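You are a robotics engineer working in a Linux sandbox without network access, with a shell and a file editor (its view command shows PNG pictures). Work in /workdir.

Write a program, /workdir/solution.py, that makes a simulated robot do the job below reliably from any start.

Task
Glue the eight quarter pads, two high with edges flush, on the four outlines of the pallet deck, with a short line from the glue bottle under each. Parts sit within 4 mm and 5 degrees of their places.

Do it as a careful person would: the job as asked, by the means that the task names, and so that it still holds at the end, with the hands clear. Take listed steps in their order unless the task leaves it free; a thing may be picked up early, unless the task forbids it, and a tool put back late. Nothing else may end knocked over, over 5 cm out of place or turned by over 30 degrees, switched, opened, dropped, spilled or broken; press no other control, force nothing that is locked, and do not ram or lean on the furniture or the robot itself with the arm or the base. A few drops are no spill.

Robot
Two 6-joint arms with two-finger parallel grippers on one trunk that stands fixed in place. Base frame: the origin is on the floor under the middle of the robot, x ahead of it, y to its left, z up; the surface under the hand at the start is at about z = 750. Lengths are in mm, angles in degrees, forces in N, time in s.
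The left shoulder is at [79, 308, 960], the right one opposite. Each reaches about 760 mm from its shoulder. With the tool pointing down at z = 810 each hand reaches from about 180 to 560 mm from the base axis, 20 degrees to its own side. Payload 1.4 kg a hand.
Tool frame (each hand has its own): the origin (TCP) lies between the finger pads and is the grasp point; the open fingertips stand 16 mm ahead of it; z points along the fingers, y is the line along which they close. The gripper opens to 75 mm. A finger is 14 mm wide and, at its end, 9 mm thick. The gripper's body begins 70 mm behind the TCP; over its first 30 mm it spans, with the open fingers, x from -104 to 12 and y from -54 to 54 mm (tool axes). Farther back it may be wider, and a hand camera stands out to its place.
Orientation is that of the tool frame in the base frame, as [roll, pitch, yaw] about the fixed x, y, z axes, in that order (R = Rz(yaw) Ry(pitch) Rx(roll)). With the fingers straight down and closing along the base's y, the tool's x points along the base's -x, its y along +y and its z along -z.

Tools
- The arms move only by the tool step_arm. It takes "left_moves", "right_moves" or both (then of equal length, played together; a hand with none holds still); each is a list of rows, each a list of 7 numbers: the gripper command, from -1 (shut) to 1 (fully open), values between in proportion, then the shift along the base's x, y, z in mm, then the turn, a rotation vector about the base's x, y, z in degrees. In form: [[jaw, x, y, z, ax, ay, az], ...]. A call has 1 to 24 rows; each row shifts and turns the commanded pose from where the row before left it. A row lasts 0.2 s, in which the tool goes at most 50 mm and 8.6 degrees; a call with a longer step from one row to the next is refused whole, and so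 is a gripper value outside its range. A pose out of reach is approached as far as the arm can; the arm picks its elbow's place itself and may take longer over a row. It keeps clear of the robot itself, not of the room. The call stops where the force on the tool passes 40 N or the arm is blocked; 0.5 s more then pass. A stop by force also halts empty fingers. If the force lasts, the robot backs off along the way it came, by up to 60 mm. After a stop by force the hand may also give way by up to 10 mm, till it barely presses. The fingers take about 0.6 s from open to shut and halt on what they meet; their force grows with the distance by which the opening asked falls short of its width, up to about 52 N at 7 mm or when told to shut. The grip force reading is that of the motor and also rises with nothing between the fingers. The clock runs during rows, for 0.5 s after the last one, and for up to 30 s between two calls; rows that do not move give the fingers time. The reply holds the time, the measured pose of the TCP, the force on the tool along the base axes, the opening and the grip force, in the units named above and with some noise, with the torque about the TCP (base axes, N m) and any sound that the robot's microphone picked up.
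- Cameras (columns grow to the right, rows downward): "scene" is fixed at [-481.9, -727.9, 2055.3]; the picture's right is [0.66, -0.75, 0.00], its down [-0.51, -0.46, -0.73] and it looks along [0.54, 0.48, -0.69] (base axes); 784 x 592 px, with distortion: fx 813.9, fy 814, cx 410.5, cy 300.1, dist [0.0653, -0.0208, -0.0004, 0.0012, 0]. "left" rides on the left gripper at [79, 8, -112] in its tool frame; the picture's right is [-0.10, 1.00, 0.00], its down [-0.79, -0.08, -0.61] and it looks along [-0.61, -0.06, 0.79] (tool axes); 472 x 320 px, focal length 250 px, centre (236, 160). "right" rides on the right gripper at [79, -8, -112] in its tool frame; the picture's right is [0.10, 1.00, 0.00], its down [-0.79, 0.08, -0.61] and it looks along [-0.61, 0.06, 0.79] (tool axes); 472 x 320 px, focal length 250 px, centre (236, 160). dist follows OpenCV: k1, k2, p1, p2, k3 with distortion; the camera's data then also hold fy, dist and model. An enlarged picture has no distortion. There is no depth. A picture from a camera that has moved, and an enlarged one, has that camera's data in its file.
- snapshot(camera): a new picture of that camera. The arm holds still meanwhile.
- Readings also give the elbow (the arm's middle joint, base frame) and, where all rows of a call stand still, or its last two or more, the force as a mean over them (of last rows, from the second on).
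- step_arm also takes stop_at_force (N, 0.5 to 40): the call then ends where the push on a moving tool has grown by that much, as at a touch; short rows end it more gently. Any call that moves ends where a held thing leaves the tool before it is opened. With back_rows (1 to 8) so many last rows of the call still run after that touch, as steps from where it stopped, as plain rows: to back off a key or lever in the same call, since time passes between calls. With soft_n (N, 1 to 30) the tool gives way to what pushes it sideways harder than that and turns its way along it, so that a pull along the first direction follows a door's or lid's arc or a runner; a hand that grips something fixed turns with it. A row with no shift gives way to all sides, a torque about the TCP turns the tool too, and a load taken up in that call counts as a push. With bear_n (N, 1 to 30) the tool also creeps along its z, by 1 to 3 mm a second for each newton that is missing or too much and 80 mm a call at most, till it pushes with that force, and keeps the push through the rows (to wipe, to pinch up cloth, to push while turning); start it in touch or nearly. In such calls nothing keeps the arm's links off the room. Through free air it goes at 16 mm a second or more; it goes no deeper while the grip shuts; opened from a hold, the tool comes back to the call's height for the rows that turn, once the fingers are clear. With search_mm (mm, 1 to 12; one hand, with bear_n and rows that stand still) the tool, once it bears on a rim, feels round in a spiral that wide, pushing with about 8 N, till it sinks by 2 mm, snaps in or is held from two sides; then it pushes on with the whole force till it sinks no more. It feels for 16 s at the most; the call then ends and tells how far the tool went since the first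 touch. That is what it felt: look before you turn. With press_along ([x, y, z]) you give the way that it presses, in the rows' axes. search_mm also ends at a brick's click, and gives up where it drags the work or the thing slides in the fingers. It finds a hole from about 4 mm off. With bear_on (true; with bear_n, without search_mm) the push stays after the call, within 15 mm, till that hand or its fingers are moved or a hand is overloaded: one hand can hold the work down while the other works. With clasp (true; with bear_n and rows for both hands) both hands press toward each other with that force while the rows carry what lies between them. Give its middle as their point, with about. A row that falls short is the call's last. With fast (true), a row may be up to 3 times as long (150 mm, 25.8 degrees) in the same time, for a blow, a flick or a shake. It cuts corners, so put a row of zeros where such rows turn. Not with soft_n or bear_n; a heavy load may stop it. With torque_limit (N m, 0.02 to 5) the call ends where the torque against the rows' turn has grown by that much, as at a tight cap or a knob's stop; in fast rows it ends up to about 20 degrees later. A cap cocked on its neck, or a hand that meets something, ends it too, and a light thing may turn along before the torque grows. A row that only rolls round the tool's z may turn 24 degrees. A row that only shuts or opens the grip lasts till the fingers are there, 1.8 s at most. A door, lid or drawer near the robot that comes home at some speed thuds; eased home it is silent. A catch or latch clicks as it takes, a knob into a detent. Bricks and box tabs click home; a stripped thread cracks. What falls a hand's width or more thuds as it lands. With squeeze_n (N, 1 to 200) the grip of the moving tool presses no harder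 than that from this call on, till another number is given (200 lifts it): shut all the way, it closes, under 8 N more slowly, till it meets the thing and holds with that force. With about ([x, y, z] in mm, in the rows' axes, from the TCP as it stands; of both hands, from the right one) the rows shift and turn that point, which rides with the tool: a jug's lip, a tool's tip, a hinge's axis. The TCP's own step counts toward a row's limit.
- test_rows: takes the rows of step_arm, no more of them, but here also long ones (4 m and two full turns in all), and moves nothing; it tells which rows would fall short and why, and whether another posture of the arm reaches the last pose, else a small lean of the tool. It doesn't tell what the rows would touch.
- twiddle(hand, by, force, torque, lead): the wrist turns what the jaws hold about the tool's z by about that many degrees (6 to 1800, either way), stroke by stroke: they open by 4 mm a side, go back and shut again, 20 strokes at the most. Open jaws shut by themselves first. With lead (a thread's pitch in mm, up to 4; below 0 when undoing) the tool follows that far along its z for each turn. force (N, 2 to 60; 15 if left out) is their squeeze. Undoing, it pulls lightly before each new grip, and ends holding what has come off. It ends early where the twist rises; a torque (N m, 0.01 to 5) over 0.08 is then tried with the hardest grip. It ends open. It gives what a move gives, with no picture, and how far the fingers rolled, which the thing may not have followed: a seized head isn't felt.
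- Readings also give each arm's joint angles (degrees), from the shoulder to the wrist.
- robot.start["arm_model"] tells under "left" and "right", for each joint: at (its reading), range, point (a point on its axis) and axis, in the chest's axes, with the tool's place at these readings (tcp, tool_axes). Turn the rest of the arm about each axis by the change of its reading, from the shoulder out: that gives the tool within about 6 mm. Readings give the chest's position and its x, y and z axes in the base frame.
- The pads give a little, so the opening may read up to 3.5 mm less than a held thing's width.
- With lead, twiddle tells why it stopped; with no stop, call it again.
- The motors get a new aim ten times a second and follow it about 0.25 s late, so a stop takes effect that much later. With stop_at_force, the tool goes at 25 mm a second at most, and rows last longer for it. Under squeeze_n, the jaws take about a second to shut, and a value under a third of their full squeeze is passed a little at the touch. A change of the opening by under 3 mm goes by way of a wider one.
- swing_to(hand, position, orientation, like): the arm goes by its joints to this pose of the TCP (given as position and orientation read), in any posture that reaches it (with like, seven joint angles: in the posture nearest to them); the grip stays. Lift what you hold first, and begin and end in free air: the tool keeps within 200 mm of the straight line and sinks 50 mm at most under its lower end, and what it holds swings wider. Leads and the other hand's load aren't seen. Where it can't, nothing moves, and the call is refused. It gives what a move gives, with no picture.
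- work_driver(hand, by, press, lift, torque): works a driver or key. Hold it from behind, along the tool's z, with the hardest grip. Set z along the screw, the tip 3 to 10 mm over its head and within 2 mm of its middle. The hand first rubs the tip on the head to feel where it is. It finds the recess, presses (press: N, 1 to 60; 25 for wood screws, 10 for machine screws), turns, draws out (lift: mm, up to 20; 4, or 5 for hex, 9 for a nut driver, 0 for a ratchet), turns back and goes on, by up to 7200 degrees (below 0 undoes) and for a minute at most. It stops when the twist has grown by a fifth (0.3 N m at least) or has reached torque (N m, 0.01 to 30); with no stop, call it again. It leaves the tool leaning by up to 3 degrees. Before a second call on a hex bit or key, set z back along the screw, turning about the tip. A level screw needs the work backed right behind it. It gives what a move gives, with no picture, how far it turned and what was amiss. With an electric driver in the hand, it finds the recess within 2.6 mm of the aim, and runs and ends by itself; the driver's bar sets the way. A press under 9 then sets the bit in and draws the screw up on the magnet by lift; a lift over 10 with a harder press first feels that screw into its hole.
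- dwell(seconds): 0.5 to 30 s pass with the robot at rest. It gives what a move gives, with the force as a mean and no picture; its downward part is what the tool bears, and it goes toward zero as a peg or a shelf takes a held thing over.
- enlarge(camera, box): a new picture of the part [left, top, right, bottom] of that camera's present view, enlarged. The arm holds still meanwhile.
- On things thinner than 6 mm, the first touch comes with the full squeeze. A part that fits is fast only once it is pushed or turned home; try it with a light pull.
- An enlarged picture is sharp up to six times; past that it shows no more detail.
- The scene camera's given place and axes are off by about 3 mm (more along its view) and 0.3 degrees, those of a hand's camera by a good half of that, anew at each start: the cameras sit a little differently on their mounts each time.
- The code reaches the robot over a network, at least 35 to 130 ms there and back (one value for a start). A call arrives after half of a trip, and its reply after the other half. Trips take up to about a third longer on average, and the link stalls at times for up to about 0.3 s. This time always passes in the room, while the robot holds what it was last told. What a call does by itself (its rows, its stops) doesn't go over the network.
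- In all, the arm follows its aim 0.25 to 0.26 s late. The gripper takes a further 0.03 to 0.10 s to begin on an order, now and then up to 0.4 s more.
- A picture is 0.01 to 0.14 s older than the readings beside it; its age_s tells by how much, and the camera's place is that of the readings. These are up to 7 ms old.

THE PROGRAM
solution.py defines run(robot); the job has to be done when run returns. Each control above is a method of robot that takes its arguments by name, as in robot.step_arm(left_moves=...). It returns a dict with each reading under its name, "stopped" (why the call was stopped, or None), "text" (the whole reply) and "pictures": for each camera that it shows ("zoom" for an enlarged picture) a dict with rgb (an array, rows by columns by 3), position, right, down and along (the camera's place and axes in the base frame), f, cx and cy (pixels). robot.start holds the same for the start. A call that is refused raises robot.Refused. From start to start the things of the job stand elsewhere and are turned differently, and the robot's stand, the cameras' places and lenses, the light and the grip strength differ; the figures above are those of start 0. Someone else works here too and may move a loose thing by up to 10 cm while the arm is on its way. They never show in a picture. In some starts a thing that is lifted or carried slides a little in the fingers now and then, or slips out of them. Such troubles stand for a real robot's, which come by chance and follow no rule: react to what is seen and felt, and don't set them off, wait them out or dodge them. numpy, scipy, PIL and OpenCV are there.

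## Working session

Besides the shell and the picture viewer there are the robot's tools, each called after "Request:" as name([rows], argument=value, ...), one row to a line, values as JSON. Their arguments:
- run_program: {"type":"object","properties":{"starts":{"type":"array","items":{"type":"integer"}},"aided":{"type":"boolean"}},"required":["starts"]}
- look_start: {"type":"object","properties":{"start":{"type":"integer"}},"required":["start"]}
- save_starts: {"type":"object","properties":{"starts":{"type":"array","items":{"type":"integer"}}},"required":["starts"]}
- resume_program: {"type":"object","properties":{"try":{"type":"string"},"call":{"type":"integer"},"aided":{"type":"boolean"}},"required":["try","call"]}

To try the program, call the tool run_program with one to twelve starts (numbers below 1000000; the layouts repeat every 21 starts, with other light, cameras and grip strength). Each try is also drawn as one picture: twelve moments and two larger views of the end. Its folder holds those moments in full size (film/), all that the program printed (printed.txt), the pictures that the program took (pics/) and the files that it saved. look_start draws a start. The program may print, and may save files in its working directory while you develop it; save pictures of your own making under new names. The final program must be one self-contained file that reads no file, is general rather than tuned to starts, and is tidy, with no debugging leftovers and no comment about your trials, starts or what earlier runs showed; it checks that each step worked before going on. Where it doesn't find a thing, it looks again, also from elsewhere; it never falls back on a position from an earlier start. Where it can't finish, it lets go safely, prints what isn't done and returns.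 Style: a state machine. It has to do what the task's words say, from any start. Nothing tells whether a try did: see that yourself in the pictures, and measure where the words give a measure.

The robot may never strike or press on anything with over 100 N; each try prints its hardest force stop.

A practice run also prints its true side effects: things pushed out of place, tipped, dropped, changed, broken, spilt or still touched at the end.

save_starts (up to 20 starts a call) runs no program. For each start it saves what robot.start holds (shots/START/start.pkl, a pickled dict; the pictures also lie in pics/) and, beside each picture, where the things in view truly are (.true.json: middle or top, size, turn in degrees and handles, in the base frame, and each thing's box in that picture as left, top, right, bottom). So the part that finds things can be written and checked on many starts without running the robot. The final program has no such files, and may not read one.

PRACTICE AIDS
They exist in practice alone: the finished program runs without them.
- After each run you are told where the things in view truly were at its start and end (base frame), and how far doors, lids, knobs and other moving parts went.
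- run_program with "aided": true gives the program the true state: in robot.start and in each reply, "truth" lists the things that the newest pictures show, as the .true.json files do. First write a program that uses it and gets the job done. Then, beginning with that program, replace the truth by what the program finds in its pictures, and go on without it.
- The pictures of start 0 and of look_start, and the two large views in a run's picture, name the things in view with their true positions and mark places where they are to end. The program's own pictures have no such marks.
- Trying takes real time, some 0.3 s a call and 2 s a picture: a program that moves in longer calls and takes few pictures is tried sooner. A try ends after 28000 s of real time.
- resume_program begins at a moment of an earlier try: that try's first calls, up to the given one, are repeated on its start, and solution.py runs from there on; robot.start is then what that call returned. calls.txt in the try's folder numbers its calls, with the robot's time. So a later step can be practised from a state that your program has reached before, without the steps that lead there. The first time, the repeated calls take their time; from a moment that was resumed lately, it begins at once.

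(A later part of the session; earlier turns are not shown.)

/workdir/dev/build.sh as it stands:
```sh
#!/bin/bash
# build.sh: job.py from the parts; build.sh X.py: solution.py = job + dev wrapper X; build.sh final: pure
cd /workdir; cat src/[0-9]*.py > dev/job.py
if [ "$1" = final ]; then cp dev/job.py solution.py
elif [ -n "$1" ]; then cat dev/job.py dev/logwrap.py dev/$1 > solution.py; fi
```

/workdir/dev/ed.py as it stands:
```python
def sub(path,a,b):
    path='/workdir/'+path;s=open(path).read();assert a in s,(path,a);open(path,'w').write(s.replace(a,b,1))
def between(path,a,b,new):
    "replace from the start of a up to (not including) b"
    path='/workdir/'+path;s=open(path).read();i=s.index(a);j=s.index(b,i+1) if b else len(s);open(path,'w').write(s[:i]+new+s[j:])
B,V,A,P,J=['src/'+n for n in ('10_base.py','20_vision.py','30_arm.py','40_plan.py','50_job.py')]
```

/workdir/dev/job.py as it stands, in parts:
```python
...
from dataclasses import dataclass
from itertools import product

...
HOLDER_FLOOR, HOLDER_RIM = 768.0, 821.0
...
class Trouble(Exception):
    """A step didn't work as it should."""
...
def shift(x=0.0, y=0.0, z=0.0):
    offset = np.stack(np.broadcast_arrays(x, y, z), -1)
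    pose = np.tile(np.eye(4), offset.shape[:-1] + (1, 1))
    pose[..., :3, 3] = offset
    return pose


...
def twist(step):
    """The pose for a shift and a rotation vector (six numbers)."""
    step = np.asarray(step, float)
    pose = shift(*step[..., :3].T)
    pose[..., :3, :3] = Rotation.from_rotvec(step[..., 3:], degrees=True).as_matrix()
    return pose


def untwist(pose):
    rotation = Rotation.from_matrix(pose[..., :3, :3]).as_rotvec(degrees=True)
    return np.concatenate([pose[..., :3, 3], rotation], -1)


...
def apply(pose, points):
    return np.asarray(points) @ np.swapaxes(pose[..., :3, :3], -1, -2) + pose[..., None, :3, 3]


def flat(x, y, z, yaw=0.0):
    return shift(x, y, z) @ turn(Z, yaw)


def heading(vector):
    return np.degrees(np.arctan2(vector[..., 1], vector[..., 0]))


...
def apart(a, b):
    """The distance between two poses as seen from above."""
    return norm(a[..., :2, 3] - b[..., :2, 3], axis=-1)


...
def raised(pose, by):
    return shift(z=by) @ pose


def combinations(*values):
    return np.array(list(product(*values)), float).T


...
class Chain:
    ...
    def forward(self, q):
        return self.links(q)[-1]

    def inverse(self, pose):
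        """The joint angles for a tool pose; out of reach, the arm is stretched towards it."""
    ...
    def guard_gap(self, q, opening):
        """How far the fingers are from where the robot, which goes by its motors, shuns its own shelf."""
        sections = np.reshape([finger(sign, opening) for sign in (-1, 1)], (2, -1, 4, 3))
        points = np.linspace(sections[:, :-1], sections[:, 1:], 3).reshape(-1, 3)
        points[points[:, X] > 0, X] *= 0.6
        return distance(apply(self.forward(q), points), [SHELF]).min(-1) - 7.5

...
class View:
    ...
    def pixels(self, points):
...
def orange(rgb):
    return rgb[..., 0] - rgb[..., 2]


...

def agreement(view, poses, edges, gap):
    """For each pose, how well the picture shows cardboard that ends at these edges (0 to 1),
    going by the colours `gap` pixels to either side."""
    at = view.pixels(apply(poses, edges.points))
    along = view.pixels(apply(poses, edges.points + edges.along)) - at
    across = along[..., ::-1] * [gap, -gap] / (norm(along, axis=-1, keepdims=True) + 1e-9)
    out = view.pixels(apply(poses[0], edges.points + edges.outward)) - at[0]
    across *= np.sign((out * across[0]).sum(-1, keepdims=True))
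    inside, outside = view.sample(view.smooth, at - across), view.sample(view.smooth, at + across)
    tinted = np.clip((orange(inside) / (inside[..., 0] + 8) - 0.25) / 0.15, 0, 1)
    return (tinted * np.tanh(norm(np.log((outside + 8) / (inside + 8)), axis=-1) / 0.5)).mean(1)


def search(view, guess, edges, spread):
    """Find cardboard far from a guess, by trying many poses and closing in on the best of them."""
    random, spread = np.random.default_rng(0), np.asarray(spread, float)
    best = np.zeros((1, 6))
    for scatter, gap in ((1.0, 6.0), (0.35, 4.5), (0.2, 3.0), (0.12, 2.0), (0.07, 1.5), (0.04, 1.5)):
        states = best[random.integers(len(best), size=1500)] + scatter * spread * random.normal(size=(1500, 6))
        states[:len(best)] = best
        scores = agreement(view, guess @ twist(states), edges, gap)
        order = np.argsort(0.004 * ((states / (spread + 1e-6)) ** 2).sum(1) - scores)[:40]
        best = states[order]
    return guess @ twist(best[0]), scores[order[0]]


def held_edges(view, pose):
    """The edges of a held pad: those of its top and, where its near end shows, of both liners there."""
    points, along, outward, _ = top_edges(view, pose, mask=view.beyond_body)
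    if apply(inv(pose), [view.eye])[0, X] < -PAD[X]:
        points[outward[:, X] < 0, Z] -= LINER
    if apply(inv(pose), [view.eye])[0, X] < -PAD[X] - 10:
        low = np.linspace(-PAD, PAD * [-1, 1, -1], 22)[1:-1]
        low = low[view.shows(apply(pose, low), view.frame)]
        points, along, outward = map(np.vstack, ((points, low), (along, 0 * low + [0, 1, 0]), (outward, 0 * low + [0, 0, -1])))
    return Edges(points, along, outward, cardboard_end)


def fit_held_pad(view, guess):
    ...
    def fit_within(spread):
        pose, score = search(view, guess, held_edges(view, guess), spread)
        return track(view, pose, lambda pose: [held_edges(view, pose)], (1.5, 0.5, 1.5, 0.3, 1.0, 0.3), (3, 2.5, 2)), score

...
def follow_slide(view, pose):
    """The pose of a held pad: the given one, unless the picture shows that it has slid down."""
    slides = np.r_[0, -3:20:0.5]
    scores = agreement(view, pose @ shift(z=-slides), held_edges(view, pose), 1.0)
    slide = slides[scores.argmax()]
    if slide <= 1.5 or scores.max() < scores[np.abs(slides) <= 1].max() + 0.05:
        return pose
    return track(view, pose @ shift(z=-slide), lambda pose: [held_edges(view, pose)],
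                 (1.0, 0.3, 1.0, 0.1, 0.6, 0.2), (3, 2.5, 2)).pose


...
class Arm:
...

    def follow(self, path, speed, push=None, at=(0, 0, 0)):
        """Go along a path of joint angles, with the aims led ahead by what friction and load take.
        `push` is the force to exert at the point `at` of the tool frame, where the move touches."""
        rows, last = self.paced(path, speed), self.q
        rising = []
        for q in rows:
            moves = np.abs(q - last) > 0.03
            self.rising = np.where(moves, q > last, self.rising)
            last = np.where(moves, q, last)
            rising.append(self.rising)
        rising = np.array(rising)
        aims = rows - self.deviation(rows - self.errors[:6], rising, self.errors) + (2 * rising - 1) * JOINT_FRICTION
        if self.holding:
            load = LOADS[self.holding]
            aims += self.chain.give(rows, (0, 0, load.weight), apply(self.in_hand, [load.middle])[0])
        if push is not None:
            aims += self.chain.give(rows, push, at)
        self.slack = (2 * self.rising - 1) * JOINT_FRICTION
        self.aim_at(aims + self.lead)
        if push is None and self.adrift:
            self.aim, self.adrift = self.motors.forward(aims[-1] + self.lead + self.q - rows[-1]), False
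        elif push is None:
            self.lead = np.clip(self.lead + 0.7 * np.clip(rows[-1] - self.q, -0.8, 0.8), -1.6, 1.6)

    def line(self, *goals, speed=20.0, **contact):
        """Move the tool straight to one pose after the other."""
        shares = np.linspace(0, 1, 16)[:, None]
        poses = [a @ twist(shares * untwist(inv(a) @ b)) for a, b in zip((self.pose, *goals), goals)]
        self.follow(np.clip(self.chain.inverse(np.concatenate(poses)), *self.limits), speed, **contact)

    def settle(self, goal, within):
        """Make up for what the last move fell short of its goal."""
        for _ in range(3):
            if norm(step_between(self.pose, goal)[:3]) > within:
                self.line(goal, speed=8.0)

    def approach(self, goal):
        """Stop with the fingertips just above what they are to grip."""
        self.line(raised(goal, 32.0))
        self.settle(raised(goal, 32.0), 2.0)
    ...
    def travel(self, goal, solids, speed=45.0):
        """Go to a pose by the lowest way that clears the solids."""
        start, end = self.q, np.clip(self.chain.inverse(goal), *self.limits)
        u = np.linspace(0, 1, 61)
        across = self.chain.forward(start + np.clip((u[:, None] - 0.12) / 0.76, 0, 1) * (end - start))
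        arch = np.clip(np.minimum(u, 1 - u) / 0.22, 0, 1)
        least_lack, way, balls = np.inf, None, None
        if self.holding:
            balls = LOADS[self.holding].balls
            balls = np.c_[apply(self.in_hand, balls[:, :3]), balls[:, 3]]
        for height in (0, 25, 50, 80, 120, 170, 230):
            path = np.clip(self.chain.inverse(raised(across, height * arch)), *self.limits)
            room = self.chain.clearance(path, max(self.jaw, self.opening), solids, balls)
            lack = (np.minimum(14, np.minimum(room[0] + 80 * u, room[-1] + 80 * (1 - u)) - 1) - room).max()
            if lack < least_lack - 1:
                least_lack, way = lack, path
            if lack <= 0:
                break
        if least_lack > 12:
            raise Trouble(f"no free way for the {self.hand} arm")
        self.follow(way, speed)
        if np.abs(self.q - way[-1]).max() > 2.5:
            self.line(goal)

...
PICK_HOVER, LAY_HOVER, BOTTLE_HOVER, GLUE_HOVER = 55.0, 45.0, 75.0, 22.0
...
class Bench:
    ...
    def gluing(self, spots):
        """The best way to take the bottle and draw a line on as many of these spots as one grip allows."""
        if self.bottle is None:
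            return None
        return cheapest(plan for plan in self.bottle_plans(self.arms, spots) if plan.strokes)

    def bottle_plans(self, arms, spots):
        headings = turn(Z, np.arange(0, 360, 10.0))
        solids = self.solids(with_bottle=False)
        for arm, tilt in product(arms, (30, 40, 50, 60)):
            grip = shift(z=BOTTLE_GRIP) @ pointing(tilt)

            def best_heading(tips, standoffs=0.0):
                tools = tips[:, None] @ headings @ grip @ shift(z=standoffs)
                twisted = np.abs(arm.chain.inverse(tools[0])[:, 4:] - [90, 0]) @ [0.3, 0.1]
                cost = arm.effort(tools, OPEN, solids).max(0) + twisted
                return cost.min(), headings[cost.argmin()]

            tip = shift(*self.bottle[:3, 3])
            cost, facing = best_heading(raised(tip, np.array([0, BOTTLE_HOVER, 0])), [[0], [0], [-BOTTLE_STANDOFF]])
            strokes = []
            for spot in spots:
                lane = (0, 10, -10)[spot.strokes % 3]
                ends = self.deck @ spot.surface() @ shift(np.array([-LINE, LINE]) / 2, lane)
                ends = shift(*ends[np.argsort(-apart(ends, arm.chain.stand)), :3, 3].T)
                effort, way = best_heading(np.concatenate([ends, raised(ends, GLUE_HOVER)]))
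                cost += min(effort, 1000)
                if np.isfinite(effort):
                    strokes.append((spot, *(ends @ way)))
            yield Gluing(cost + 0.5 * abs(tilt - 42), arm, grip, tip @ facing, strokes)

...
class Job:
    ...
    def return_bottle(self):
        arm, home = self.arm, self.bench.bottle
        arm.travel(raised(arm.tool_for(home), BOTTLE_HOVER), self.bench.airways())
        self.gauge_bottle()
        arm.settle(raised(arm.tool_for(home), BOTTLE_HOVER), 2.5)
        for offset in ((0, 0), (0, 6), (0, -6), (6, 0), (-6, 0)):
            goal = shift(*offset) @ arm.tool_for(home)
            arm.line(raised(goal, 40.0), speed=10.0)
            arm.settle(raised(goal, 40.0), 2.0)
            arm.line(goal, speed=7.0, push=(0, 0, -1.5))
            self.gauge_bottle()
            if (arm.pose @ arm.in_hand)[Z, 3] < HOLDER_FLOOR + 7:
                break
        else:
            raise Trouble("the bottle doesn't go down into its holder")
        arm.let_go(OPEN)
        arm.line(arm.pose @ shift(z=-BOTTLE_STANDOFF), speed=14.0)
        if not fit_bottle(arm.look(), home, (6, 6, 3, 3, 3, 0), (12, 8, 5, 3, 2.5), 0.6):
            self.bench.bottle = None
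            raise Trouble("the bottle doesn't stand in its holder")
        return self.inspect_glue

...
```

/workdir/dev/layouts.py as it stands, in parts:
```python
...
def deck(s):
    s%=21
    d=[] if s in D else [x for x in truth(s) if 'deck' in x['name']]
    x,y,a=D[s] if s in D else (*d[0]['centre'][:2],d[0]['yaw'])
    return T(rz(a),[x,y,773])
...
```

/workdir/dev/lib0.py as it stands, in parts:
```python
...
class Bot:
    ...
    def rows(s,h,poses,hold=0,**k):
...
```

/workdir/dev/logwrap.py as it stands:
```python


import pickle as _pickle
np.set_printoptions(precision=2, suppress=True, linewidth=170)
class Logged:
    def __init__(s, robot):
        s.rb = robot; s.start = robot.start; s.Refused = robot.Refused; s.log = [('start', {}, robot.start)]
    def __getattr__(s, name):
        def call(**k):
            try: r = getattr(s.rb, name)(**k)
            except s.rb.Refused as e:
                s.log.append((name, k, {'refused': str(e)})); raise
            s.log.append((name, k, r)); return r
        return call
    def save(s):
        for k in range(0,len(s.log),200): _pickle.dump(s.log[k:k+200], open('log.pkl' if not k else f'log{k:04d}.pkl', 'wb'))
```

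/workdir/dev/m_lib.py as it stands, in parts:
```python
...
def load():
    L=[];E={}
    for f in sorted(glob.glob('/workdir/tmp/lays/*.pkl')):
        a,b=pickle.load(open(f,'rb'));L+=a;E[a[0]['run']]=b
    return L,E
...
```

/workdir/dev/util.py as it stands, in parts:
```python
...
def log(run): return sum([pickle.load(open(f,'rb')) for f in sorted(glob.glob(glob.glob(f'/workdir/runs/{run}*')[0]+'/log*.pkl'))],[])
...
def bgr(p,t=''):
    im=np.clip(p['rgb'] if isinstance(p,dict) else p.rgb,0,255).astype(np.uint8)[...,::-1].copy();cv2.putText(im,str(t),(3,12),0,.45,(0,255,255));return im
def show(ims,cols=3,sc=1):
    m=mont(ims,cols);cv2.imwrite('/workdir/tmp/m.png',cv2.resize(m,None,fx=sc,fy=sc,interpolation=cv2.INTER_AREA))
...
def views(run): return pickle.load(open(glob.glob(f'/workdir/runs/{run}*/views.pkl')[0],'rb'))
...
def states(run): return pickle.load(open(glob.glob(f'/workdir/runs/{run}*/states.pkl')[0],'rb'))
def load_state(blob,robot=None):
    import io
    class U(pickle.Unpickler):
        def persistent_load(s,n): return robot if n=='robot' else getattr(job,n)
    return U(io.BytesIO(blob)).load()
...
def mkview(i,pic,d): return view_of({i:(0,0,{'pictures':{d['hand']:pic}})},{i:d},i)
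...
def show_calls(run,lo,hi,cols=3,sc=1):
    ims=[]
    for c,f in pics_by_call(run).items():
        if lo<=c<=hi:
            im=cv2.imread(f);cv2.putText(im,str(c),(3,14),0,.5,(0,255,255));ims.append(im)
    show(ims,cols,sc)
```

```bash
cd /workdir/dev; cat > t52.py <<'E'
from util import *
import os
seen={}
for d in sorted(glob.glob('/workdir/runs/*/log.pkl')):
    run=d.split('/')[-2];s=int(run.split('start')[1])
    if s in seen: continue
    try: L=pickle.load(open(d,'rb'))
    except Exception: continue
    if 'truth' not in L[0][2]: continue
    for n,k,r in L:
        l=[t for t in r.get('truth',[]) if 'leaflet' in t['name']]
        if l:
            D=layouts.deck(s);p=inv(D)@flat(*l[0]['centre'],l[0]['yaw']);seen[s]=1
            print(run,s%21,untwist(p).round(),l[0]['size'],'right end',apply(p,[(210,-96,0),(210,96,0)])[:,:2].round().tolist());break
E
timeout 500 python t52.py
```

```text
005_start1 1 [-78. 445. 110.   0.   0. -13.] [420.0, 193.0, 265.0] right end [[105.0, 304.0], [148.0, 491.0]]
005_start14 14 [-109.  395.  110.    0.    0.    1.] [420.0, 193.0, 265.0] right end [[103.0, 303.0], [99.0, 495.0]]
013_start0 0 [-90. 367. 110.   0.   0.  -9.] [420.0, 193.0, 265.0] right end [[102.0, 239.0], [132.0, 429.0]]
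013_start17 17 [-272.  334.  110.    0.    0.    2.] [420.0, 193.0, 265.0] right end [[-59.0, 245.0], [-65.0, 437.0]]
013_start20 20 [-92. 352. 110.   0.   0.   7.] [420.0, 193.0, 265.0] right end [[128.0, 282.0], [105.0, 473.0]]
020_start15 15 [-131.  436.  110.    0.    0.    6.] [420.0, 193.0, 265.0] right end [[88.0, 362.0], [68.0, 553.0]]
020_start6 6 [-201.  365.  110.    0.    0.   11.] [420.0, 193.0, 265.0] right end [[23.0, 311.0], [-13.0, 499.0]]
021_start25 4 [-115.  432.  110.    0.    0.   -3.] [420.0, 193.0, 265.0] right end [[89.0, 325.0], [99.0, 517.0]]
022_start21 0 [-90. 367. 110.   0.   0.  -9.] [420.0, 193.0, 265.0] right end [[102.0, 239.0], [132.0, 429.0]]
022_start24 3 [-129.  431.  110.    0.    0.   -5.] [420.0, 193.0, 265.0] right end [[72.0, 317.0], [89.0, 508.0]]
022_start31 10 [-100.  403.  110.    0.    0.    0.] [420.0, 193.0, 265.0] right end [[110.0, 307.0], [110.0, 499.0]]
025_start28 7 [-243.  375.  110.    0.    0.   -2.] [420.0, 193.0, 265.0] right end [[-36.0, 272.0], [-29.0, 464.0]]
027_start22 1 [-78. 445. 110.   0.   0. -13.] [420.0, 193.0, 265.0] right end [[105.0, 304.0], [148.0, 491.0]]
027_start23 2 [-177.  388.  110.    0.    0.    0.] [420.0, 193.0, 265.0] right end [[33.0, 292.0], [33.0, 484.0]]
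027_start26 5 [-126.  406.  110.    0.    0.  -18.] [420.0, 193.0, 265.0] right end [[44.0, 250.0], [103.0, 432.0]]
027_start29 8 [-131.  394.  110.    0.    0.   10.] [420.0, 193.0, 265.0] right end [[92.0, 336.0], [59.0, 525.0]]
027_start32 11 [-120.  430.  110.    0.    0.    3.] [420.0, 193.0, 265.0] right end [[95.0, 345.0], [85.0, 537.0]]
027_start34 13 [-273.  283.  110.    0.    0.   -7.] [420.0, 193.0, 265.0] right end [[-76.0, 162.0], [-53.0, 353.0]]
027_start35 14 [-109.  395.  110.    0.    0.    1.] [420.0, 193.0, 265.0] right end [[103.0, 303.0], [99.0, 495.0]]
027_start36 15 [-131.  436.  110.    0.    0.    6.] [420.0, 193.0, 265.0] right end [[88.0, 362.0], [68.0, 553.0]]
027_start37 16 [-121.  390.  110.    0.    0.   -1.] [420.0, 193.0, 265.0] right end [[87.0, 290.0], [91.0, 482.0]]
027_start40 19 [-188.  383.  110.    0.    0.  -10.] [420.0, 193.0, 265.0] right end [[2.0, 252.0], [35.0, 441.0]]
027_start41 20 [-92. 352. 110.   0.   0.   7.] [420.0, 193.0, 265.0] right end [[128.0, 282.0], [105.0, 473.0]]
029_start46 4 [-115.  432.  110.    0.    0.   -3.] [420.0, 193.0, 265.0] right end [[89.0, 325.0], [99.0, 517.0]]
030_start43 1 [-78. 445. 110.   0.   0. -13.] [420.0, 193.0, 265.0] right end [[105.0, 304.0], [148.0, 491.0]]
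041_start42 0 [-90. 367. 110.   0.   0.  -9.] [420.0, 193.0, 265.0] right end [[102.0, 239.0], [132.0, 429.0]]
041_start49 7 [-243.  375.  110.    0.    0.   -2.] [420.0, 193.0, 265.0] right end [[-36.0, 272.0], [-29.0, 464.0]]
041_start50 8 [-131.  394.  110.    0.    0.   10.] [420.0, 193.0, 265.0] right end [[92.0, 336.0], [59.0, 525.0]]
041_start60 18 [-180.  419.  110.    0.    0.    1.] [420.0, 193.0, 265.0] right end [[32.0, 327.0], [28.0, 519.0]]
041_start61 19 [-188.  383.  110.    0.    0.  -10.] [420.0, 193.0, 265.0] right end [[2.0, 252.0], [35.0, 441.0]]
041_start63 0 [-90. 367. 110.   0.   0.  -9.] [420.0, 193.0, 265.0] right end [[102.0, 239.0], [132.0, 429.0]]
041_start66 3 [-129.  431.  110.    0.    0.   -5.] [420.0, 193.0, 265.0] right end [[72.0, 317.0], [89.0, 508.0]]
041_start71 8 [-131.  394.  110.    0.    0.   10.] [420.0, 193.0, 265.0] right end [[92.0, 336.0], [59.0, 525.0]]
041_start72 9 [-250.  363.  110.    0.    0.    9.] [420.0, 193.0, 265.0] right end [[-28.0, 301.0], [-58.0, 491.0]]
041_start73 10 [-100.  403.  110.    0.    0.    0.] [420.0, 193.0, 265.0] right end [[110.0, 307.0], [110.0, 499.0]]
041_start75 12 [-212.  402.  110.    0.    0.    7.] [420.0, 193.0, 265.0] right end [[8.0, 332.0], [-15.0, 523.0]]
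041_start76 13 [-273.  283.  110.    0.    0.   -7.] [420.0, 193.0, 265.0] right end [[-76.0, 162.0], [-53.0, 353.0]]
043_start2 2 [-177.  388.  110.    0.    0.    0.] [420.0, 193.0, 265.0] right end [[33.0, 292.0], [33.0, 484.0]]
043_start5 5 [-126.  406.  110.    0.    0.  -18.] [420.0, 193.0, 265.0] right end [[44.0, 250.0], [103.0, 432.0]]
```

```bash
cd /workdir/dev; cp -r ../src ../tmp/src_044; cat > e.py <<'E'
from ed import *
sub(P,"""                effort, way = best_heading(np.concatenate([ends, raised(ends, GLUE_HOVER)]))
""","""                pressed = raised(np.linspace(*ends, 7), -8.0)
                effort, way = best_heading(np.concatenate([ends, raised(ends, GLUE_HOVER), pressed]))
""")
sub(A,"""    def follow(self, path, speed, push=None, at=(0, 0, 0)):
        \"\"\"Go along a path of joint angles, with the aims led ahead by what friction and load take.
        `push` is the force to exert at the point `at` of the tool frame, where the move touches.\"\"\"
""","""    def follow(self, path, speed, push=None, at=(0, 0, 0), free=False):
        \"\"\"Go along a path of joint angles, with the aims led ahead by what friction and load take.
        `push` is the force to exert at the point `at` of the tool frame, where the move touches.
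        A wide miss at the end of a `free` path means that the robot has held its aim back unsaid.\"\"\"
""")
sub(A,"""        if push is None and self.adrift:
            self.aim, self.adrift = self.motors.forward(aims[-1] + self.lead + self.q - rows[-1]), False
        elif push is None:
            self.lead = np.clip(self.lead + 0.7 * np.clip(rows[-1] - self.q, -0.8, 0.8), -1.6, 1.6)
""","""        miss = rows[-1] - self.q
        if push is None and (self.adrift or free and np.abs(miss + self.lead).max() > 2):
            self.aim, self.adrift = self.motors.forward(aims[-1] + self.lead - miss), False
        elif push is None:
            self.lead = np.clip(self.lead + 0.7 * np.clip(miss, -0.8, 0.8), -1.6, 1.6)
""")
sub(A,"""        self.follow(way, speed)
        if np.abs(self.q - way[-1]).max() > 2.5:
""","""        self.follow(way, speed, free=True)
        if np.abs(self.q - way[-1]).max() > 2:
""")
sub(A,"""                self.line(goal, speed=8.0)

    def approach""","""                self.line(goal, speed=8.0)
        if apart(self.pose, goal) > 9:
            raise Trouble(f"the {self.hand} hand doesn't get to its place")

    def approach""")
sub(J,"""            if (arm.pose @ arm.in_hand)[Z, 3] < HOLDER_FLOOR + 7:
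                break
""","""            tip = arm.pose @ arm.in_hand
            if abs(tip[Z, 3] - HOLDER_FLOOR + 2) < 9 and apart(tip, home) < 18:
                break
""")
E
PYTHONPATH=. python e.py; cp job.py job_old.py; ./build.sh; cat > t53.py <<'E'
from util import *
import job_old
runs=[d.split('/')[-2] for d in sorted(glob.glob('/workdir/runs/04[1-5]*/states.pkl'))]
for run in runs:
    s=int(run.split('start')[1])
    if s%21 not in (7,9,13,16,2): continue
    for k,(n,b) in states(run).items():
        if n!='take_bottle': continue
        J=load_state(b);t=J.task
        if not t.strokes: continue
        def gaps(t): return [round(float(min(t.arm.motors.guard_gap(t.arm.chain.inverse(raised(np.linspace(a,e,9),-8.)@t.grip)-t.arm.errors[:6],41))),1) for _,a,e in t.strokes]
        if min(gaps(t))>25: continue
        n=J.bench.gluing([x[0] for x in t.strokes])
        print(run,k,'old',round(t.cost),gaps(t),'new',n and (round(n.cost),gaps(n)))
E
python t53.py
```

```text
041_start72 333 old 21 [2.2] new (34, [5.9])
041_start72 384 old 17 [18.7] new (23, [21.3])
045_start93 378 old 33 [6.7] new (39, [9.5])
045_start93 404 old 29 [14.6] new (33, [14.6])
045_start93 456 old 29 [17.1] new (31, [17.1])
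```

```bash
cd /workdir/runs; grep -l "" 0[2-4]*/trace.txt | wc -l; grep -B2 "SLID" 03[7-9]*/trace.txt 04[0-2]*/trace.txt | grep -v sight | cut -c1-120 | head -40; grep -h "left the tool\|left the fingers" 0[1-4]*/printed.txt | sort | uniq -c | head -20; grep -l "left the tool\|left the fingers" 0[1-4]*/printed.txt | tr '\n' ' '
```

```text
106
037_start64/trace.txt- 723.6 #394   hand [-1.6   2.12 -0.55 -0.15  0.15  0.82] 52.3 (69, 92)
037_start64/trace.txt- 723.6 #394 == bring_pad right
037_start64/trace.txt: 726.6 #396   SLID [ 0.34 -0.12 -3.41  0.    0.15  0.03]
037_start64/trace.txt: 728.8 #398   SLID [ 0.01  0.01 -5.11 -0.   -0.22  0.08]
--
037_start66/trace.txt- 896.9 #493   hand [-1.91  0.04 -0.56  0.09  0.56 -0.15] 52.1 (62, 92)
037_start66/trace.txt- 896.9 #493 == bring_pad right
037_start66/trace.txt: 900.1 #495   SLID [ 0.42  0.01 -5.1   0.    0.54 -0.08]
--
037_start71/trace.txt- 238.1 #112   hand [ 0.1  -1.11  0.94 -0.4  -0.17  0.57] 52.0 (75, 92)
037_start71/trace.txt- 238.1 #112 == bring_pad left
037_start71/trace.txt: 244.1 #114   SLID [ 0.95 -0.12 -6.65 -0.    0.25  0.05]
--
037_start71/trace.txt- 293.2 #145   hand [ 0.75 -0.28 -2.02  0.08 -0.09  0.39] 52.2 (54, 72)
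037_start71/trace.txt- 293.2 #145 == bring_pad right
037_start71/trace.txt: 301.1 #148   SLID [-0.18  0.2  -3.04 -0.    0.26  0.02]
--
037_start71/trace.txt- 947.4 #533   hand [ 0.3  -0.05 -2.92 -0.13 -0.33  0.14] 52.0 (69, 92)
037_start71/trace.txt- 947.4 #533 == bring_pad right
037_start71/trace.txt: 954.7 #536   SLID [ -0.04  -0.09 -11.53   0.     0.17  -0.06]
--
037_start73/trace.txt- 345.1 #190   hand [ 1.5   0.42  0.41 -0.07  0.36 -0.21] 51.9 (89, 92)
037_start73/trace.txt- 345.1 #190 == bring_pad right
037_start73/trace.txt: 349.4 #192   SLID [-0.03 -0.09 -3.56  0.    0.11 -0.06]
--
037_start74/trace.txt- 253.9 #119   hand [ 0.57 -0.15  4.16  0.15 -0.15 -0.02] 52.1 (62, 92)
037_start74/trace.txt- 253.9 #119 == bring_pad left
037_start74/trace.txt: 261.7 #122   SLID [-0.26  0.22 -3.74 -0.    0.09 -0.07]
--
037_start74/trace.txt- 362.2 #188   hand [ 1.16 -0.12 -0.33 -0.04  0.47  0.06] 51.9 (69, 92)
037_start74/trace.txt- 362.2 #188 == bring_pad left
037_start74/trace.txt: 369.7 #191   SLID [-0.09  0.1  -4.65  0.    0.06  0.01]
--
037_start75/trace.txt- 323.2 #158 == lower_pad right
037_start75/trace.txt: 344.1 #179   SLID [ 0.38 -0.04 -3.42  0.   -0.28 -0.07]
--
037_start75/trace.txt- 849.8 #467   hand [-1.38 -0.97 -0.12 -0.29  0.26  0.14] 52.1 (92, 92)
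037_start75/trace.txt- 849.8 #467 == bring_pad right
037_start75/trace.txt: 854.7 #469   SLID [ 0.4   0.   -3.26  0.   -0.06 -0.05]
--
      1 lay: the left arm was stopped: stopped in row 8 (left hand): the held thing left the tool; the commanded pose is now the measured one
      1 pick: the right arm was stopped: stopped in row 6 (right hand): the held thing left the tool; the commanded pose is now the measured one
      1 return_bottle: the right arm was stopped: stopped in row 24 (right hand): the held thing left the tool; the commanded pose is now the measured one
      2 take_bottle: the right arm was stopped: stopped in row 11 (right hand): the held thing left the tool; the commanded pose is now the measured one
021_start31/printed.txt 028_start45/printed.txt 028_start46/printed.txt 044_start90/printed.txt 
```

```bash
cd /workdir/dev; cat x_dropper.py x_dropdata.py; cat > t54.py <<'E'
from util import *
for s in (1,2,5,6,21,25,29,32):
    run=f'043_start{s}';run=[d.split('/')[-1] for d in glob.glob('/workdir/runs/043_start*') if d.endswith(f'start{s}')][0]
    L=sum([pickle.load(open(f,'rb')) for f in sorted(glob.glob(f'/workdir/runs/{run}/log*.pkl'))],[]);D=layouts.deck(s)
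    drops=[int(l.split('#')[1].split()[0]) for l in open(f'/workdir/runs/{run}/trace.txt') if 'DROPPED' in l]
    print(run,drops)
    odd={}
    for i,(n,k,r) in enumerate(L):
        for t in r.get('truth',[]):
            if t['name']=='quarter pad' and abs(t['centre'][2]-765)>1 or 'bottle' in t['name'] and t['tilt']>20:
                p=apply(inv(D),[t['centre']])[0].round().astype(int);key=(t['name'][-6:],*(p//12))
                odd.setdefault(key,[t['name'][-6:],p.tolist(),round(t['yaw']-heading(D[:3,0]))%180,t['tilt'],[]])[4].append(i)
    for v in odd.values():
        if len(v[4])>2: print('   ',*v[:4],v[4][0],len(v[4]))
E
python t54.py
```

```text
# test harness: open the fingers at a chosen moment of a carry
_DROP=dict(thing=None,at=0,clock=0,n=0)
_send=Arm.send
def _dsend(s,steps,**o):
    d=_DROP
    if s.holding and s.holding==d['thing'] and norm(steps[:,:3],axis=1).sum()>8 and (s.pose@s.in_hand)[2,3]+np.cumsum(steps[:,2]).max()>(800 if s.holding=='bottle' else 785):
        if d['clock']+len(steps)>d['at']:
            k=int(d['at']-d['clock']);d['thing']=None;d['n']+=1
            rows=np.vstack([steps,np.zeros((2,6))])[:k+2];rows=np.round(rows/ROW_GRAIN)*ROW_GRAIN
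            if k>22: _send(s,rows[:k-22],**o);rows=rows[k-22:];k=22
            jaws=[-1.0]*k+[2*(s.opening+12)/OPEN-1]*2
            s.reply=s.robot.step_arm(**{f'{s.hand}_moves':[[j,*r] for j,r in zip(jaws,rows.tolist())]})
            for r in rows: s.move_aim(r)
            _say('  DROPPED',s.holding,untwist(s.pose@s.in_hand)[:3].round())
            _send(s,np.zeros((2,6)))
            raise Trouble('dropped by the harness')
        d['clock']+=len(steps)
    _send(s,steps,**o)
Arm.send=_dsend

def main(J):
    rng=np.random.default_rng(int(abs(_RB.start['left_force'][0]*1000)+abs(_RB.start['right_position'][0]*10)))
    while J.state.__name__!='plan': J.state=J.state()
    b=J.bench
    def attempt(states,thing,at,target):
        _DROP.update(thing=thing,at=at,clock=0);n=_DROP['n']
        try:
            st=states
            while st.__name__ not in ('plan','lower_pad','return_bottle'): st=st()
        except Trouble as e: pass
        a=J.arm
        if _DROP['n']==n:
            if not a.holding: return
            _say('  DROPPED at the end',a.holding);a.grip(68.0)
        where=a.pose@a.in_hand;a.holding=a.in_hand=None;J.landing=None
        a.look();a.grip(OPEN);a.line(raised(a.pose,50.0))
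        if thing=='bottle':
            a.wait(5)
            for x,y in ((0,60),*LOOKOUTS): J.look_at(b.frame@shift(x,y,20.0),spans=(330,400,480))
        else:
            for _ in range(2): J.look_at(levelled(where,790.0),afresh=True)
    for k in range(5):
        b.daring=CAREFUL;moves=[m for m in b.matches()[:4] if m]
        if not moves: break
        J.task=moves[rng.integers(len(moves))];attempt(J.pick,'pad',rng.uniform(3,36),None)
    J.task=b.gluing([b.spots[i] for i in rng.permutation(4)[:1]])
    attempt(J.take_bottle,'bottle',rng.uniform(6,26),None)
    for a in J.arms: J.park(a)
043_start1 [62, 81, 99, 121, 142, 155]
    er pad [85, 41, 15] 0 0 65 111
    er pad [-257, -81, 15] 136 27 81 95
    er pad [-87, -59, 15] 0 0 121 55
    er pad [200, -64, -3] 121 6 142 34
043_start2 [62, 81, 100, 129, 146, 159]
    er pad [84, -61, 65] 0 1 60 6
    er pad [85, -60, 15] 0 0 62 39
    er pad [86, -61, 45] 0 0 81 79
    er pad [86, -60, 45] 0 0 82 16
    er pad [-214, -257, -758] 24 180 100 78
    er pad [85, -63, 15] 1 0 101 77
    er pad [-88, 67, 25] 0 1 126 4
    er pad [-88, 65, 15] 0 0 130 48
043_start5 [73, 97, 115, 134, 152, 168]
    er pad [88, -60, 21] 0 0 68 118
    er pad [89, -59, 44] 0 1 96 91
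    er pad [-117, -68, 15] 125 0 115 20
    er pad [-118, -73, 15] 124 0 135 33
    er pad [-83, -62, 42] 0 29 135 17
    er pad [-30, -48, 15] 13 0 152 16
    er pad [-112, -47, 45] 147 0 153 15
    er pad [-144, -129, 4] 164 34 168 19
    er pad [-33, -54, 15] 18 0 168 19
    bottle [-133, -5, 21] 179 90 168 19
    er pad [-249, -510, -758] 12 180 169 18
043_start6 [61, 83, 102, 120, 137, 155]
    er pad [169, -31, 9] 124 21 61 113
    er pad [43, -44, 15] 23 0 102 72
    er pad [-90, -62, 15] 0 0 120 54
043_start21 [73, 91, 113, 132, 153, 172]
    er pad [-85, 65, 15] 0 0 73 119
    er pad [-101, 120, 17] 9 54 91 101
    er pad [93, -61, 15] 178 0 113 60
    er pad [88, -60, 45] 0 0 153 20
    er pad [216, -191, -758] 156 0 175 17
    er pad [-52, -167, -758] 145 180 175 17
043_start25 [48, 72, 89, 114, 133, 151]
    er pad [-89, 69, 15] 0 0 72 98
    er pad [91, -60, 24] 0 2 112 3
    er pad [92, -59, 15] 0 0 115 55
    er pad [6, 92, 15] 76 0 133 37
    bottle [108, 67, 21] 88 90 164 6
043_start29 [58, 78, 94, 116, 135, 151]
    er pad [85, -59, 15] 1 0 78 94
    er pad [-174, 65, 19] 81 5 116 56
    er pad [90, -61, 46] 0 0 136 36
043_start32 [65, 85, 107, 125, 149, 165]
    er pad [88, 63, 15] 0 0 65 120
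    er pad [-86, 66, 27] 0 2 105 3
    er pad [-86, 66, 15] 0 0 108 58
    er pad [-194, -20, 5] 145 14 125 60
    er pad [-104, -26, 28] 51 37 149 36
    er pad [-91, 54, 15] 177 0 166 19
    bottle [-32, 139, 18] 158 108 166 11
```

```bash
cd /workdir/runs; for r in 021_start31 028_start45 028_start46; do echo $r; grep -B5 -A3 "left the tool" $r/trace.txt | cut -c1-130; done; cd ../dev; python - <<'E'
from util import *
show_calls('044_start90',236,256,3,0.8)
E
```

```text
021_start31
 374.4 #234   sight [-0.4  0.2 -0.8 -0.2  0.2  0.3] 133 140 err [-0.51 -0.39  0.21  0.42 -0.27 -0.46]
 385.1 #238   sight [-1.1  1.2  0.1 -0.1  0.2  0. ] 204 209 err 
 385.1 #238 laid 1 [ 0.51  0.39 15.    0.    0.   -0.46]
 385.1 #238 == take_bottle right
 394.8 #243   hand [ 1.16  0.12 -0.61 -0.13  0.18 -0.04] 40.6 (42, 46)
 398.3 #244 !! trouble the right arm was stopped: stopped in row 11 (right hand): the held thing left the tool; the commanded pose
 398.3 #244 == recover right
 400.8 #246 == take_bottle right
 408.6 #251   hand [ 1.17 -0.56  0.35  0.14 -0.31 -0.21] 40.3 (43, 46)
--
 606.9 #367 == inspect_glue right
 609.8 #369   sight [-0.5  0.8  0.7  0.1 -0.1 -0. ] 207 209 err 
 609.8 #369   glue 58 749
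 609.8 #369 == take_bottle right
 617.2 #373   hand [-0.94 -1.22 -0.29 -0.18 -0.2  -0.11] 40.2 (42, 46)
 620.0 #374 !! trouble the right arm was stopped: stopped in row 11 (right hand): the held thing left the tool; the commanded pose
 620.0 #374 == recover right
 622.5 #376 == take_bottle right
 629.7 #381   hand [ 1.68 -0.08  0.96  0.   -0.01 -0.18] 40.5 (44, 46)
028_start45
 655.7 #320   close None 27 28
 664.9 #325 pulled [629. 188. 766.  -0.  -0.  65.] True
 664.9 #325 == pick left [629. 188.] t0 b12 r15 y-0 -> [404. 394.] 113
 681.8 #335 == set_down left
 698.1 #343 == return_bottle right
 703.9 #344 !! trouble the right arm was stopped: stopped in row 24 (right hand): the held thing left the tool; the commanded pose
 703.9 #344 == recover right
 706.4 #346 == take_bottle left
 717.0 #349 !! trouble the bottle isn't where it was
028_start46
 282.2 #146   sight [ 0.2  0.6  0.2  0.  -0.3 -0.1] 136 153 err 
 282.2 #146 == pick left [ 86. 495.] t-10 b-20 r0 y-0 -> 2 36
 297.4 #154 == gauge_pad left
 297.4 #155   hand [-0.62 -0.52 -0.99  0.07  0.01  0.21] 52.2 (62, 66)
 297.4 #155 == lay left
 306.2 #157 !! trouble the left arm was stopped: stopped in row 8 (left hand): the held thing left the tool; the commanded pose is
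 306.2 #157 == recover left
 311.4 #160 == pick left [214. 756.] t10 b-0 r0 y-0 -> 3 8
 322.9 #167 == gauge_pad left
```

View /workdir/tmp/m.png

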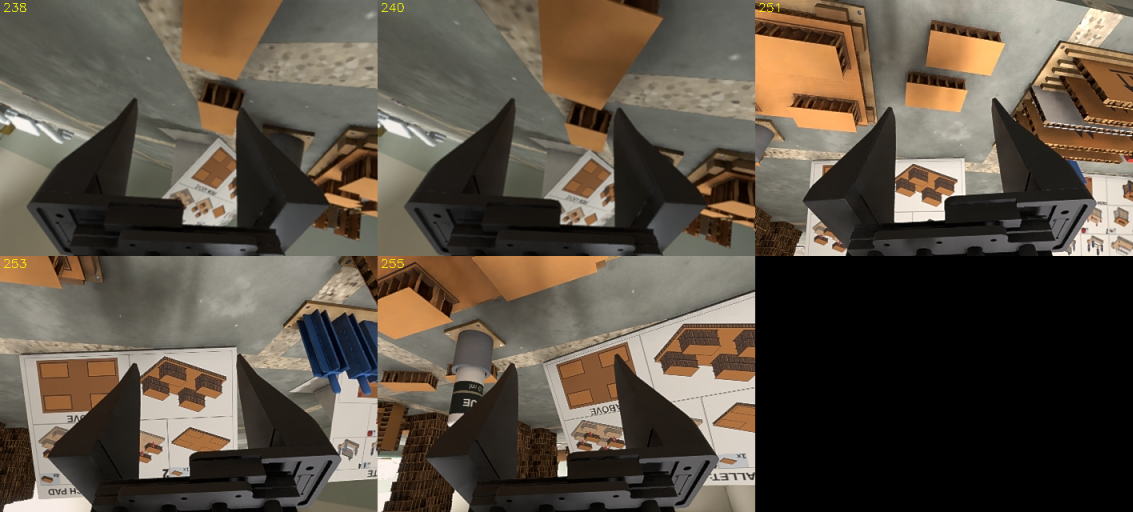

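```bash
cd /workdir/dev; cat > dropdata.py <<'E'
from util import *
def runlog(run): return sum([pickle.load(open(f,'rb')) for f in sorted(glob.glob(f'/workdir/runs/{run}/log*.pkl'))],[])
def cases(runs=None):
    out=[]
    for d in sorted(glob.glob('/workdir/runs/043_start*')):
        run=d.split('/')[-1];s=int(run.split('start')[1]);L=runlog(run);VS=pickle.load(open(d+'/views.pkl','rb'));S=pickle.load(open(d+'/states.pkl','rb'))
        for l in open(d+'/trace.txt'):
            if 'DROPPED' in l:
                i=int(l.split('#')[1].split()[0]);thing='bottle' if 'bottle' in l else 'pad'
                vs=[k for k in sorted(VS) if k>i][:3 if thing=='pad' else 7]
                truth={}
                for k in vs:
                    for t in L[k][2].get('truth',[]):
                        if t['name']=='quarter pad' or 'bottle' in t['name']: truth[(t['name'],*np.round(np.array(t['centre'])/15))]=t
                out.append(dict(run=run,s=s,i=i,thing=thing,line=l,pics=[(k,L[k][2]['pictures'][VS[k]['hand']],VS[k]) for k in vs],truth=list(truth.values()),state=S[max(k for k in S if k<i)][1]))
    return out
if __name__=='__main__':
    C=cases();pickle.dump(C,open('/workdir/tmp/drops.pkl','wb'));print(len(C))
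    show([bgr(c['pics'][j][1],f"{c['run'][4:]} {c['i']}") for c in C if c['thing']=='pad' and (c['s'],c['i']) in [(1,81),(1,142),(5,115),(6,61),(6,102),(21,91),(25,133),(29,116),(32,125),(32,65)] for j in (1,2)],4,0.75)
E
python dropdata.py
```

```text
48
```

View /workdir/tmp/m.png

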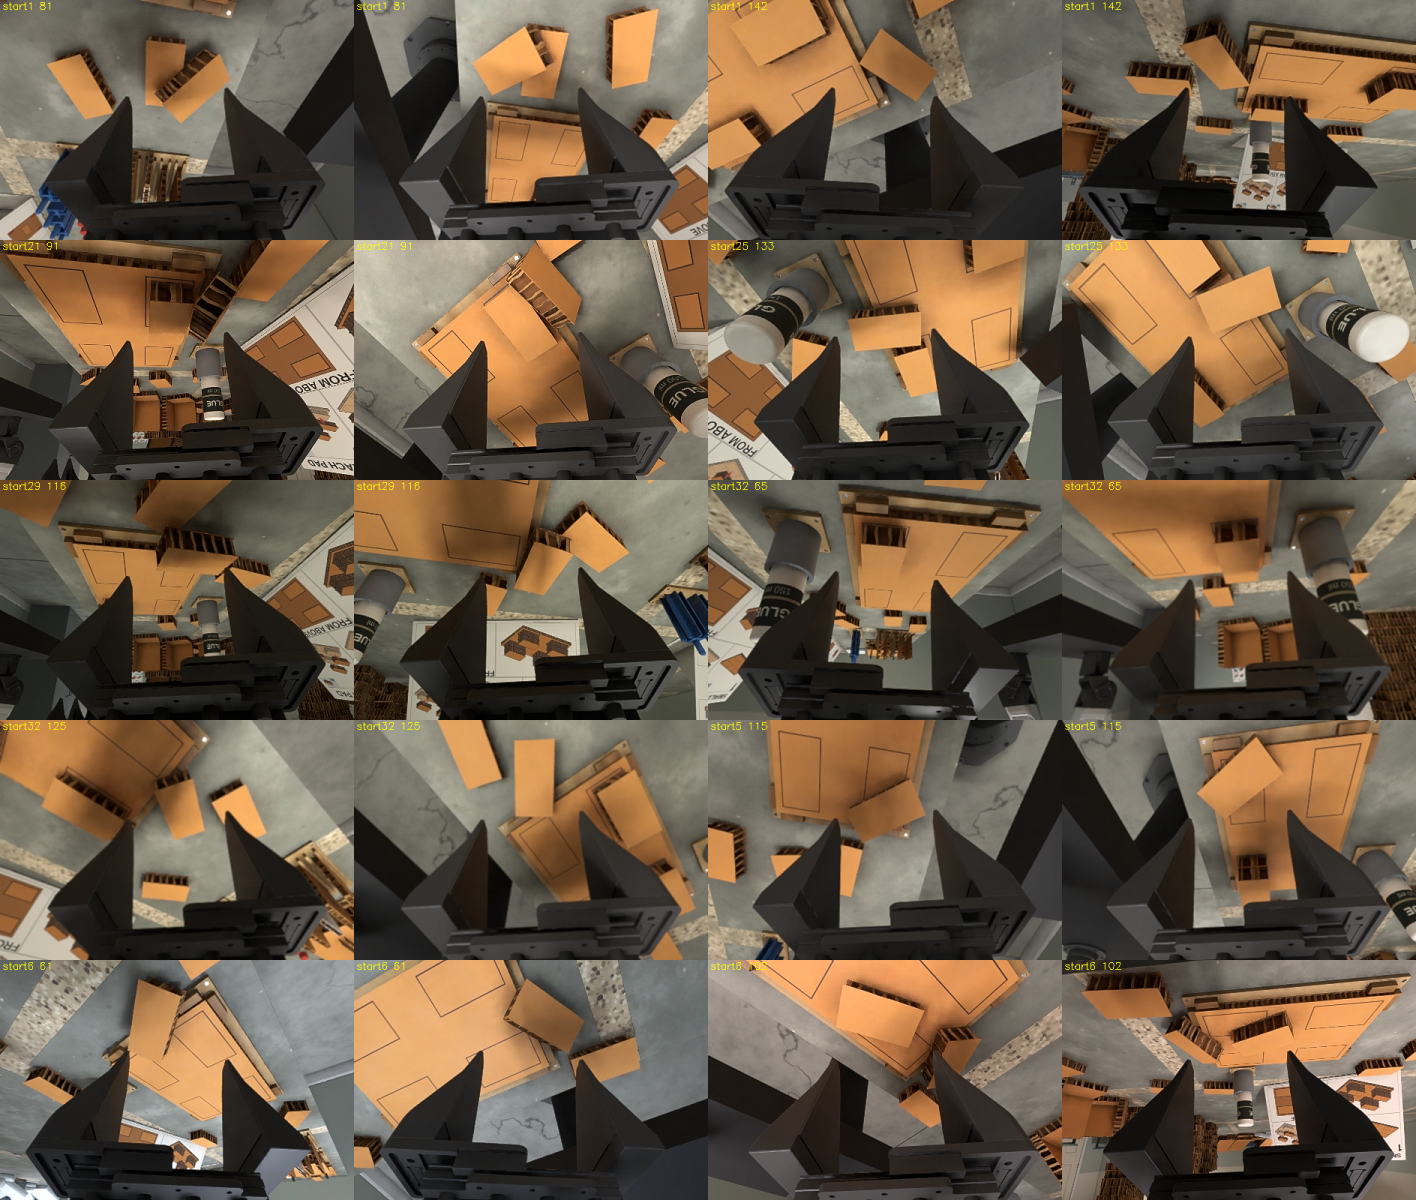

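```bash
cd /workdir/dev; cat > e.py <<'E'
from ed import *
between(V,"def search(view, guess, edges, spread):","def held_edges",'''def search(rate, guess, spread):
    """Find a thing far from a guess, by trying many poses and closing in on the best of them.
    `rate(poses, gap)` scores poses, with a leeway of so many pixels."""
    random, spread = np.random.default_rng(0), np.asarray(spread, float)
    best = np.zeros((1, 6))
    for scatter, gap in ((1.0, 6.0), (0.35, 4.5), (0.2, 3.0), (0.12, 2.0), (0.07, 1.5), (0.04, 1.5)):
        states = best[random.integers(len(best), size=1500)] + scatter * spread * random.normal(size=(1500, 6))
        states[:len(best)] = best
        scores = rate(guess @ twist(states), gap)
        order = np.argsort(0.004 * ((states / (spread + 1e-6)) ** 2).sum(1) - scores)[:40]
        best = states[order]
    return guess @ twist(best[0]), scores[order[0]]


''')
sub(V,"def agreement(view, poses, edges, gap):","def agreement(view, edges, poses, gap):")
sub(V,"search(view, guess, held_edges(view, guess), spread)","search(partial(agreement, view, held_edges(view, guess)), guess, spread)")
sub(V,"agreement(view, pose @ shift(z=-slides), held_edges(view, pose), 1.0)","agreement(view, held_edges(view, pose), pose @ shift(z=-slides), 1.0)")
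sub(B,"from itertools import product","from functools import partial\nfrom itertools import product")
E
PYTHONPATH=. python e.py; ./build.sh; cat > fallen.py <<'E'
from util import *

def faces(half, spacing):
    """Points on the top and the sides of a box, their normals, and the area that each stands for."""
    parts = []
    for axis, sign in ((Z, 1), *product((X, Y), (-1, 1))):
        counts = np.where(np.arange(3) == axis, 1, np.ceil(2 * half / spacing)).astype(int)
        points = combinations(*[(2 * np.arange(n) + 1) / n - 1 for n in counts]).T * half
        points[:, axis] = sign * half[axis]
        parts.append((points, 0 * points + sign * np.eye(3)[axis] * 4 * half.prod() / half[axis] / len(points)))
    return map(np.vstack, zip(*parts))

def classes(view):
    rgb = view.smooth
    level = np.log(rgb[..., 0] + 10)
    tinted = np.clip((orange(rgb) / (rgb[..., 0] + 10) - 0.15) / 0.15, 0, 1)
    disc = np.ones((5, 5), np.uint8)
    opened = cv2.morphologyEx(cv2.morphologyEx(level, cv2.MORPH_CLOSE, np.ones((3, 3), np.uint8)), cv2.MORPH_OPEN, disc)
    peak = cv2.GaussianBlur(cv2.dilate(level * tinted, np.ones((31, 31), np.uint8)), (0, 0), 6)
    dark = np.clip((peak - opened - 0.45) / 0.3, 0, 1)
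    return tinted * (1 - dark), cv2.dilate(tinted, disc) * dark
if __name__=='__main__':
    C=pickle.load(open('/workdir/tmp/drops.pkl','rb'));ims=[]
    for c in C:
        if (c['s'],c['i']) in [(1,81),(21,91),(29,116),(32,65),(32,125),(5,115),(6,61),(6,102)]:
            v=mkview(*c['pics'][2 if c['s']!=5 else 1]);t,s=classes(v)
            ims+=[bgr(v),(np.dstack([0*t,t,s])*255*v.free[...,None]).astype(np.uint8)]
    show(ims,4,0.75)
E
python fallen.py
```

```text
(no output)
```

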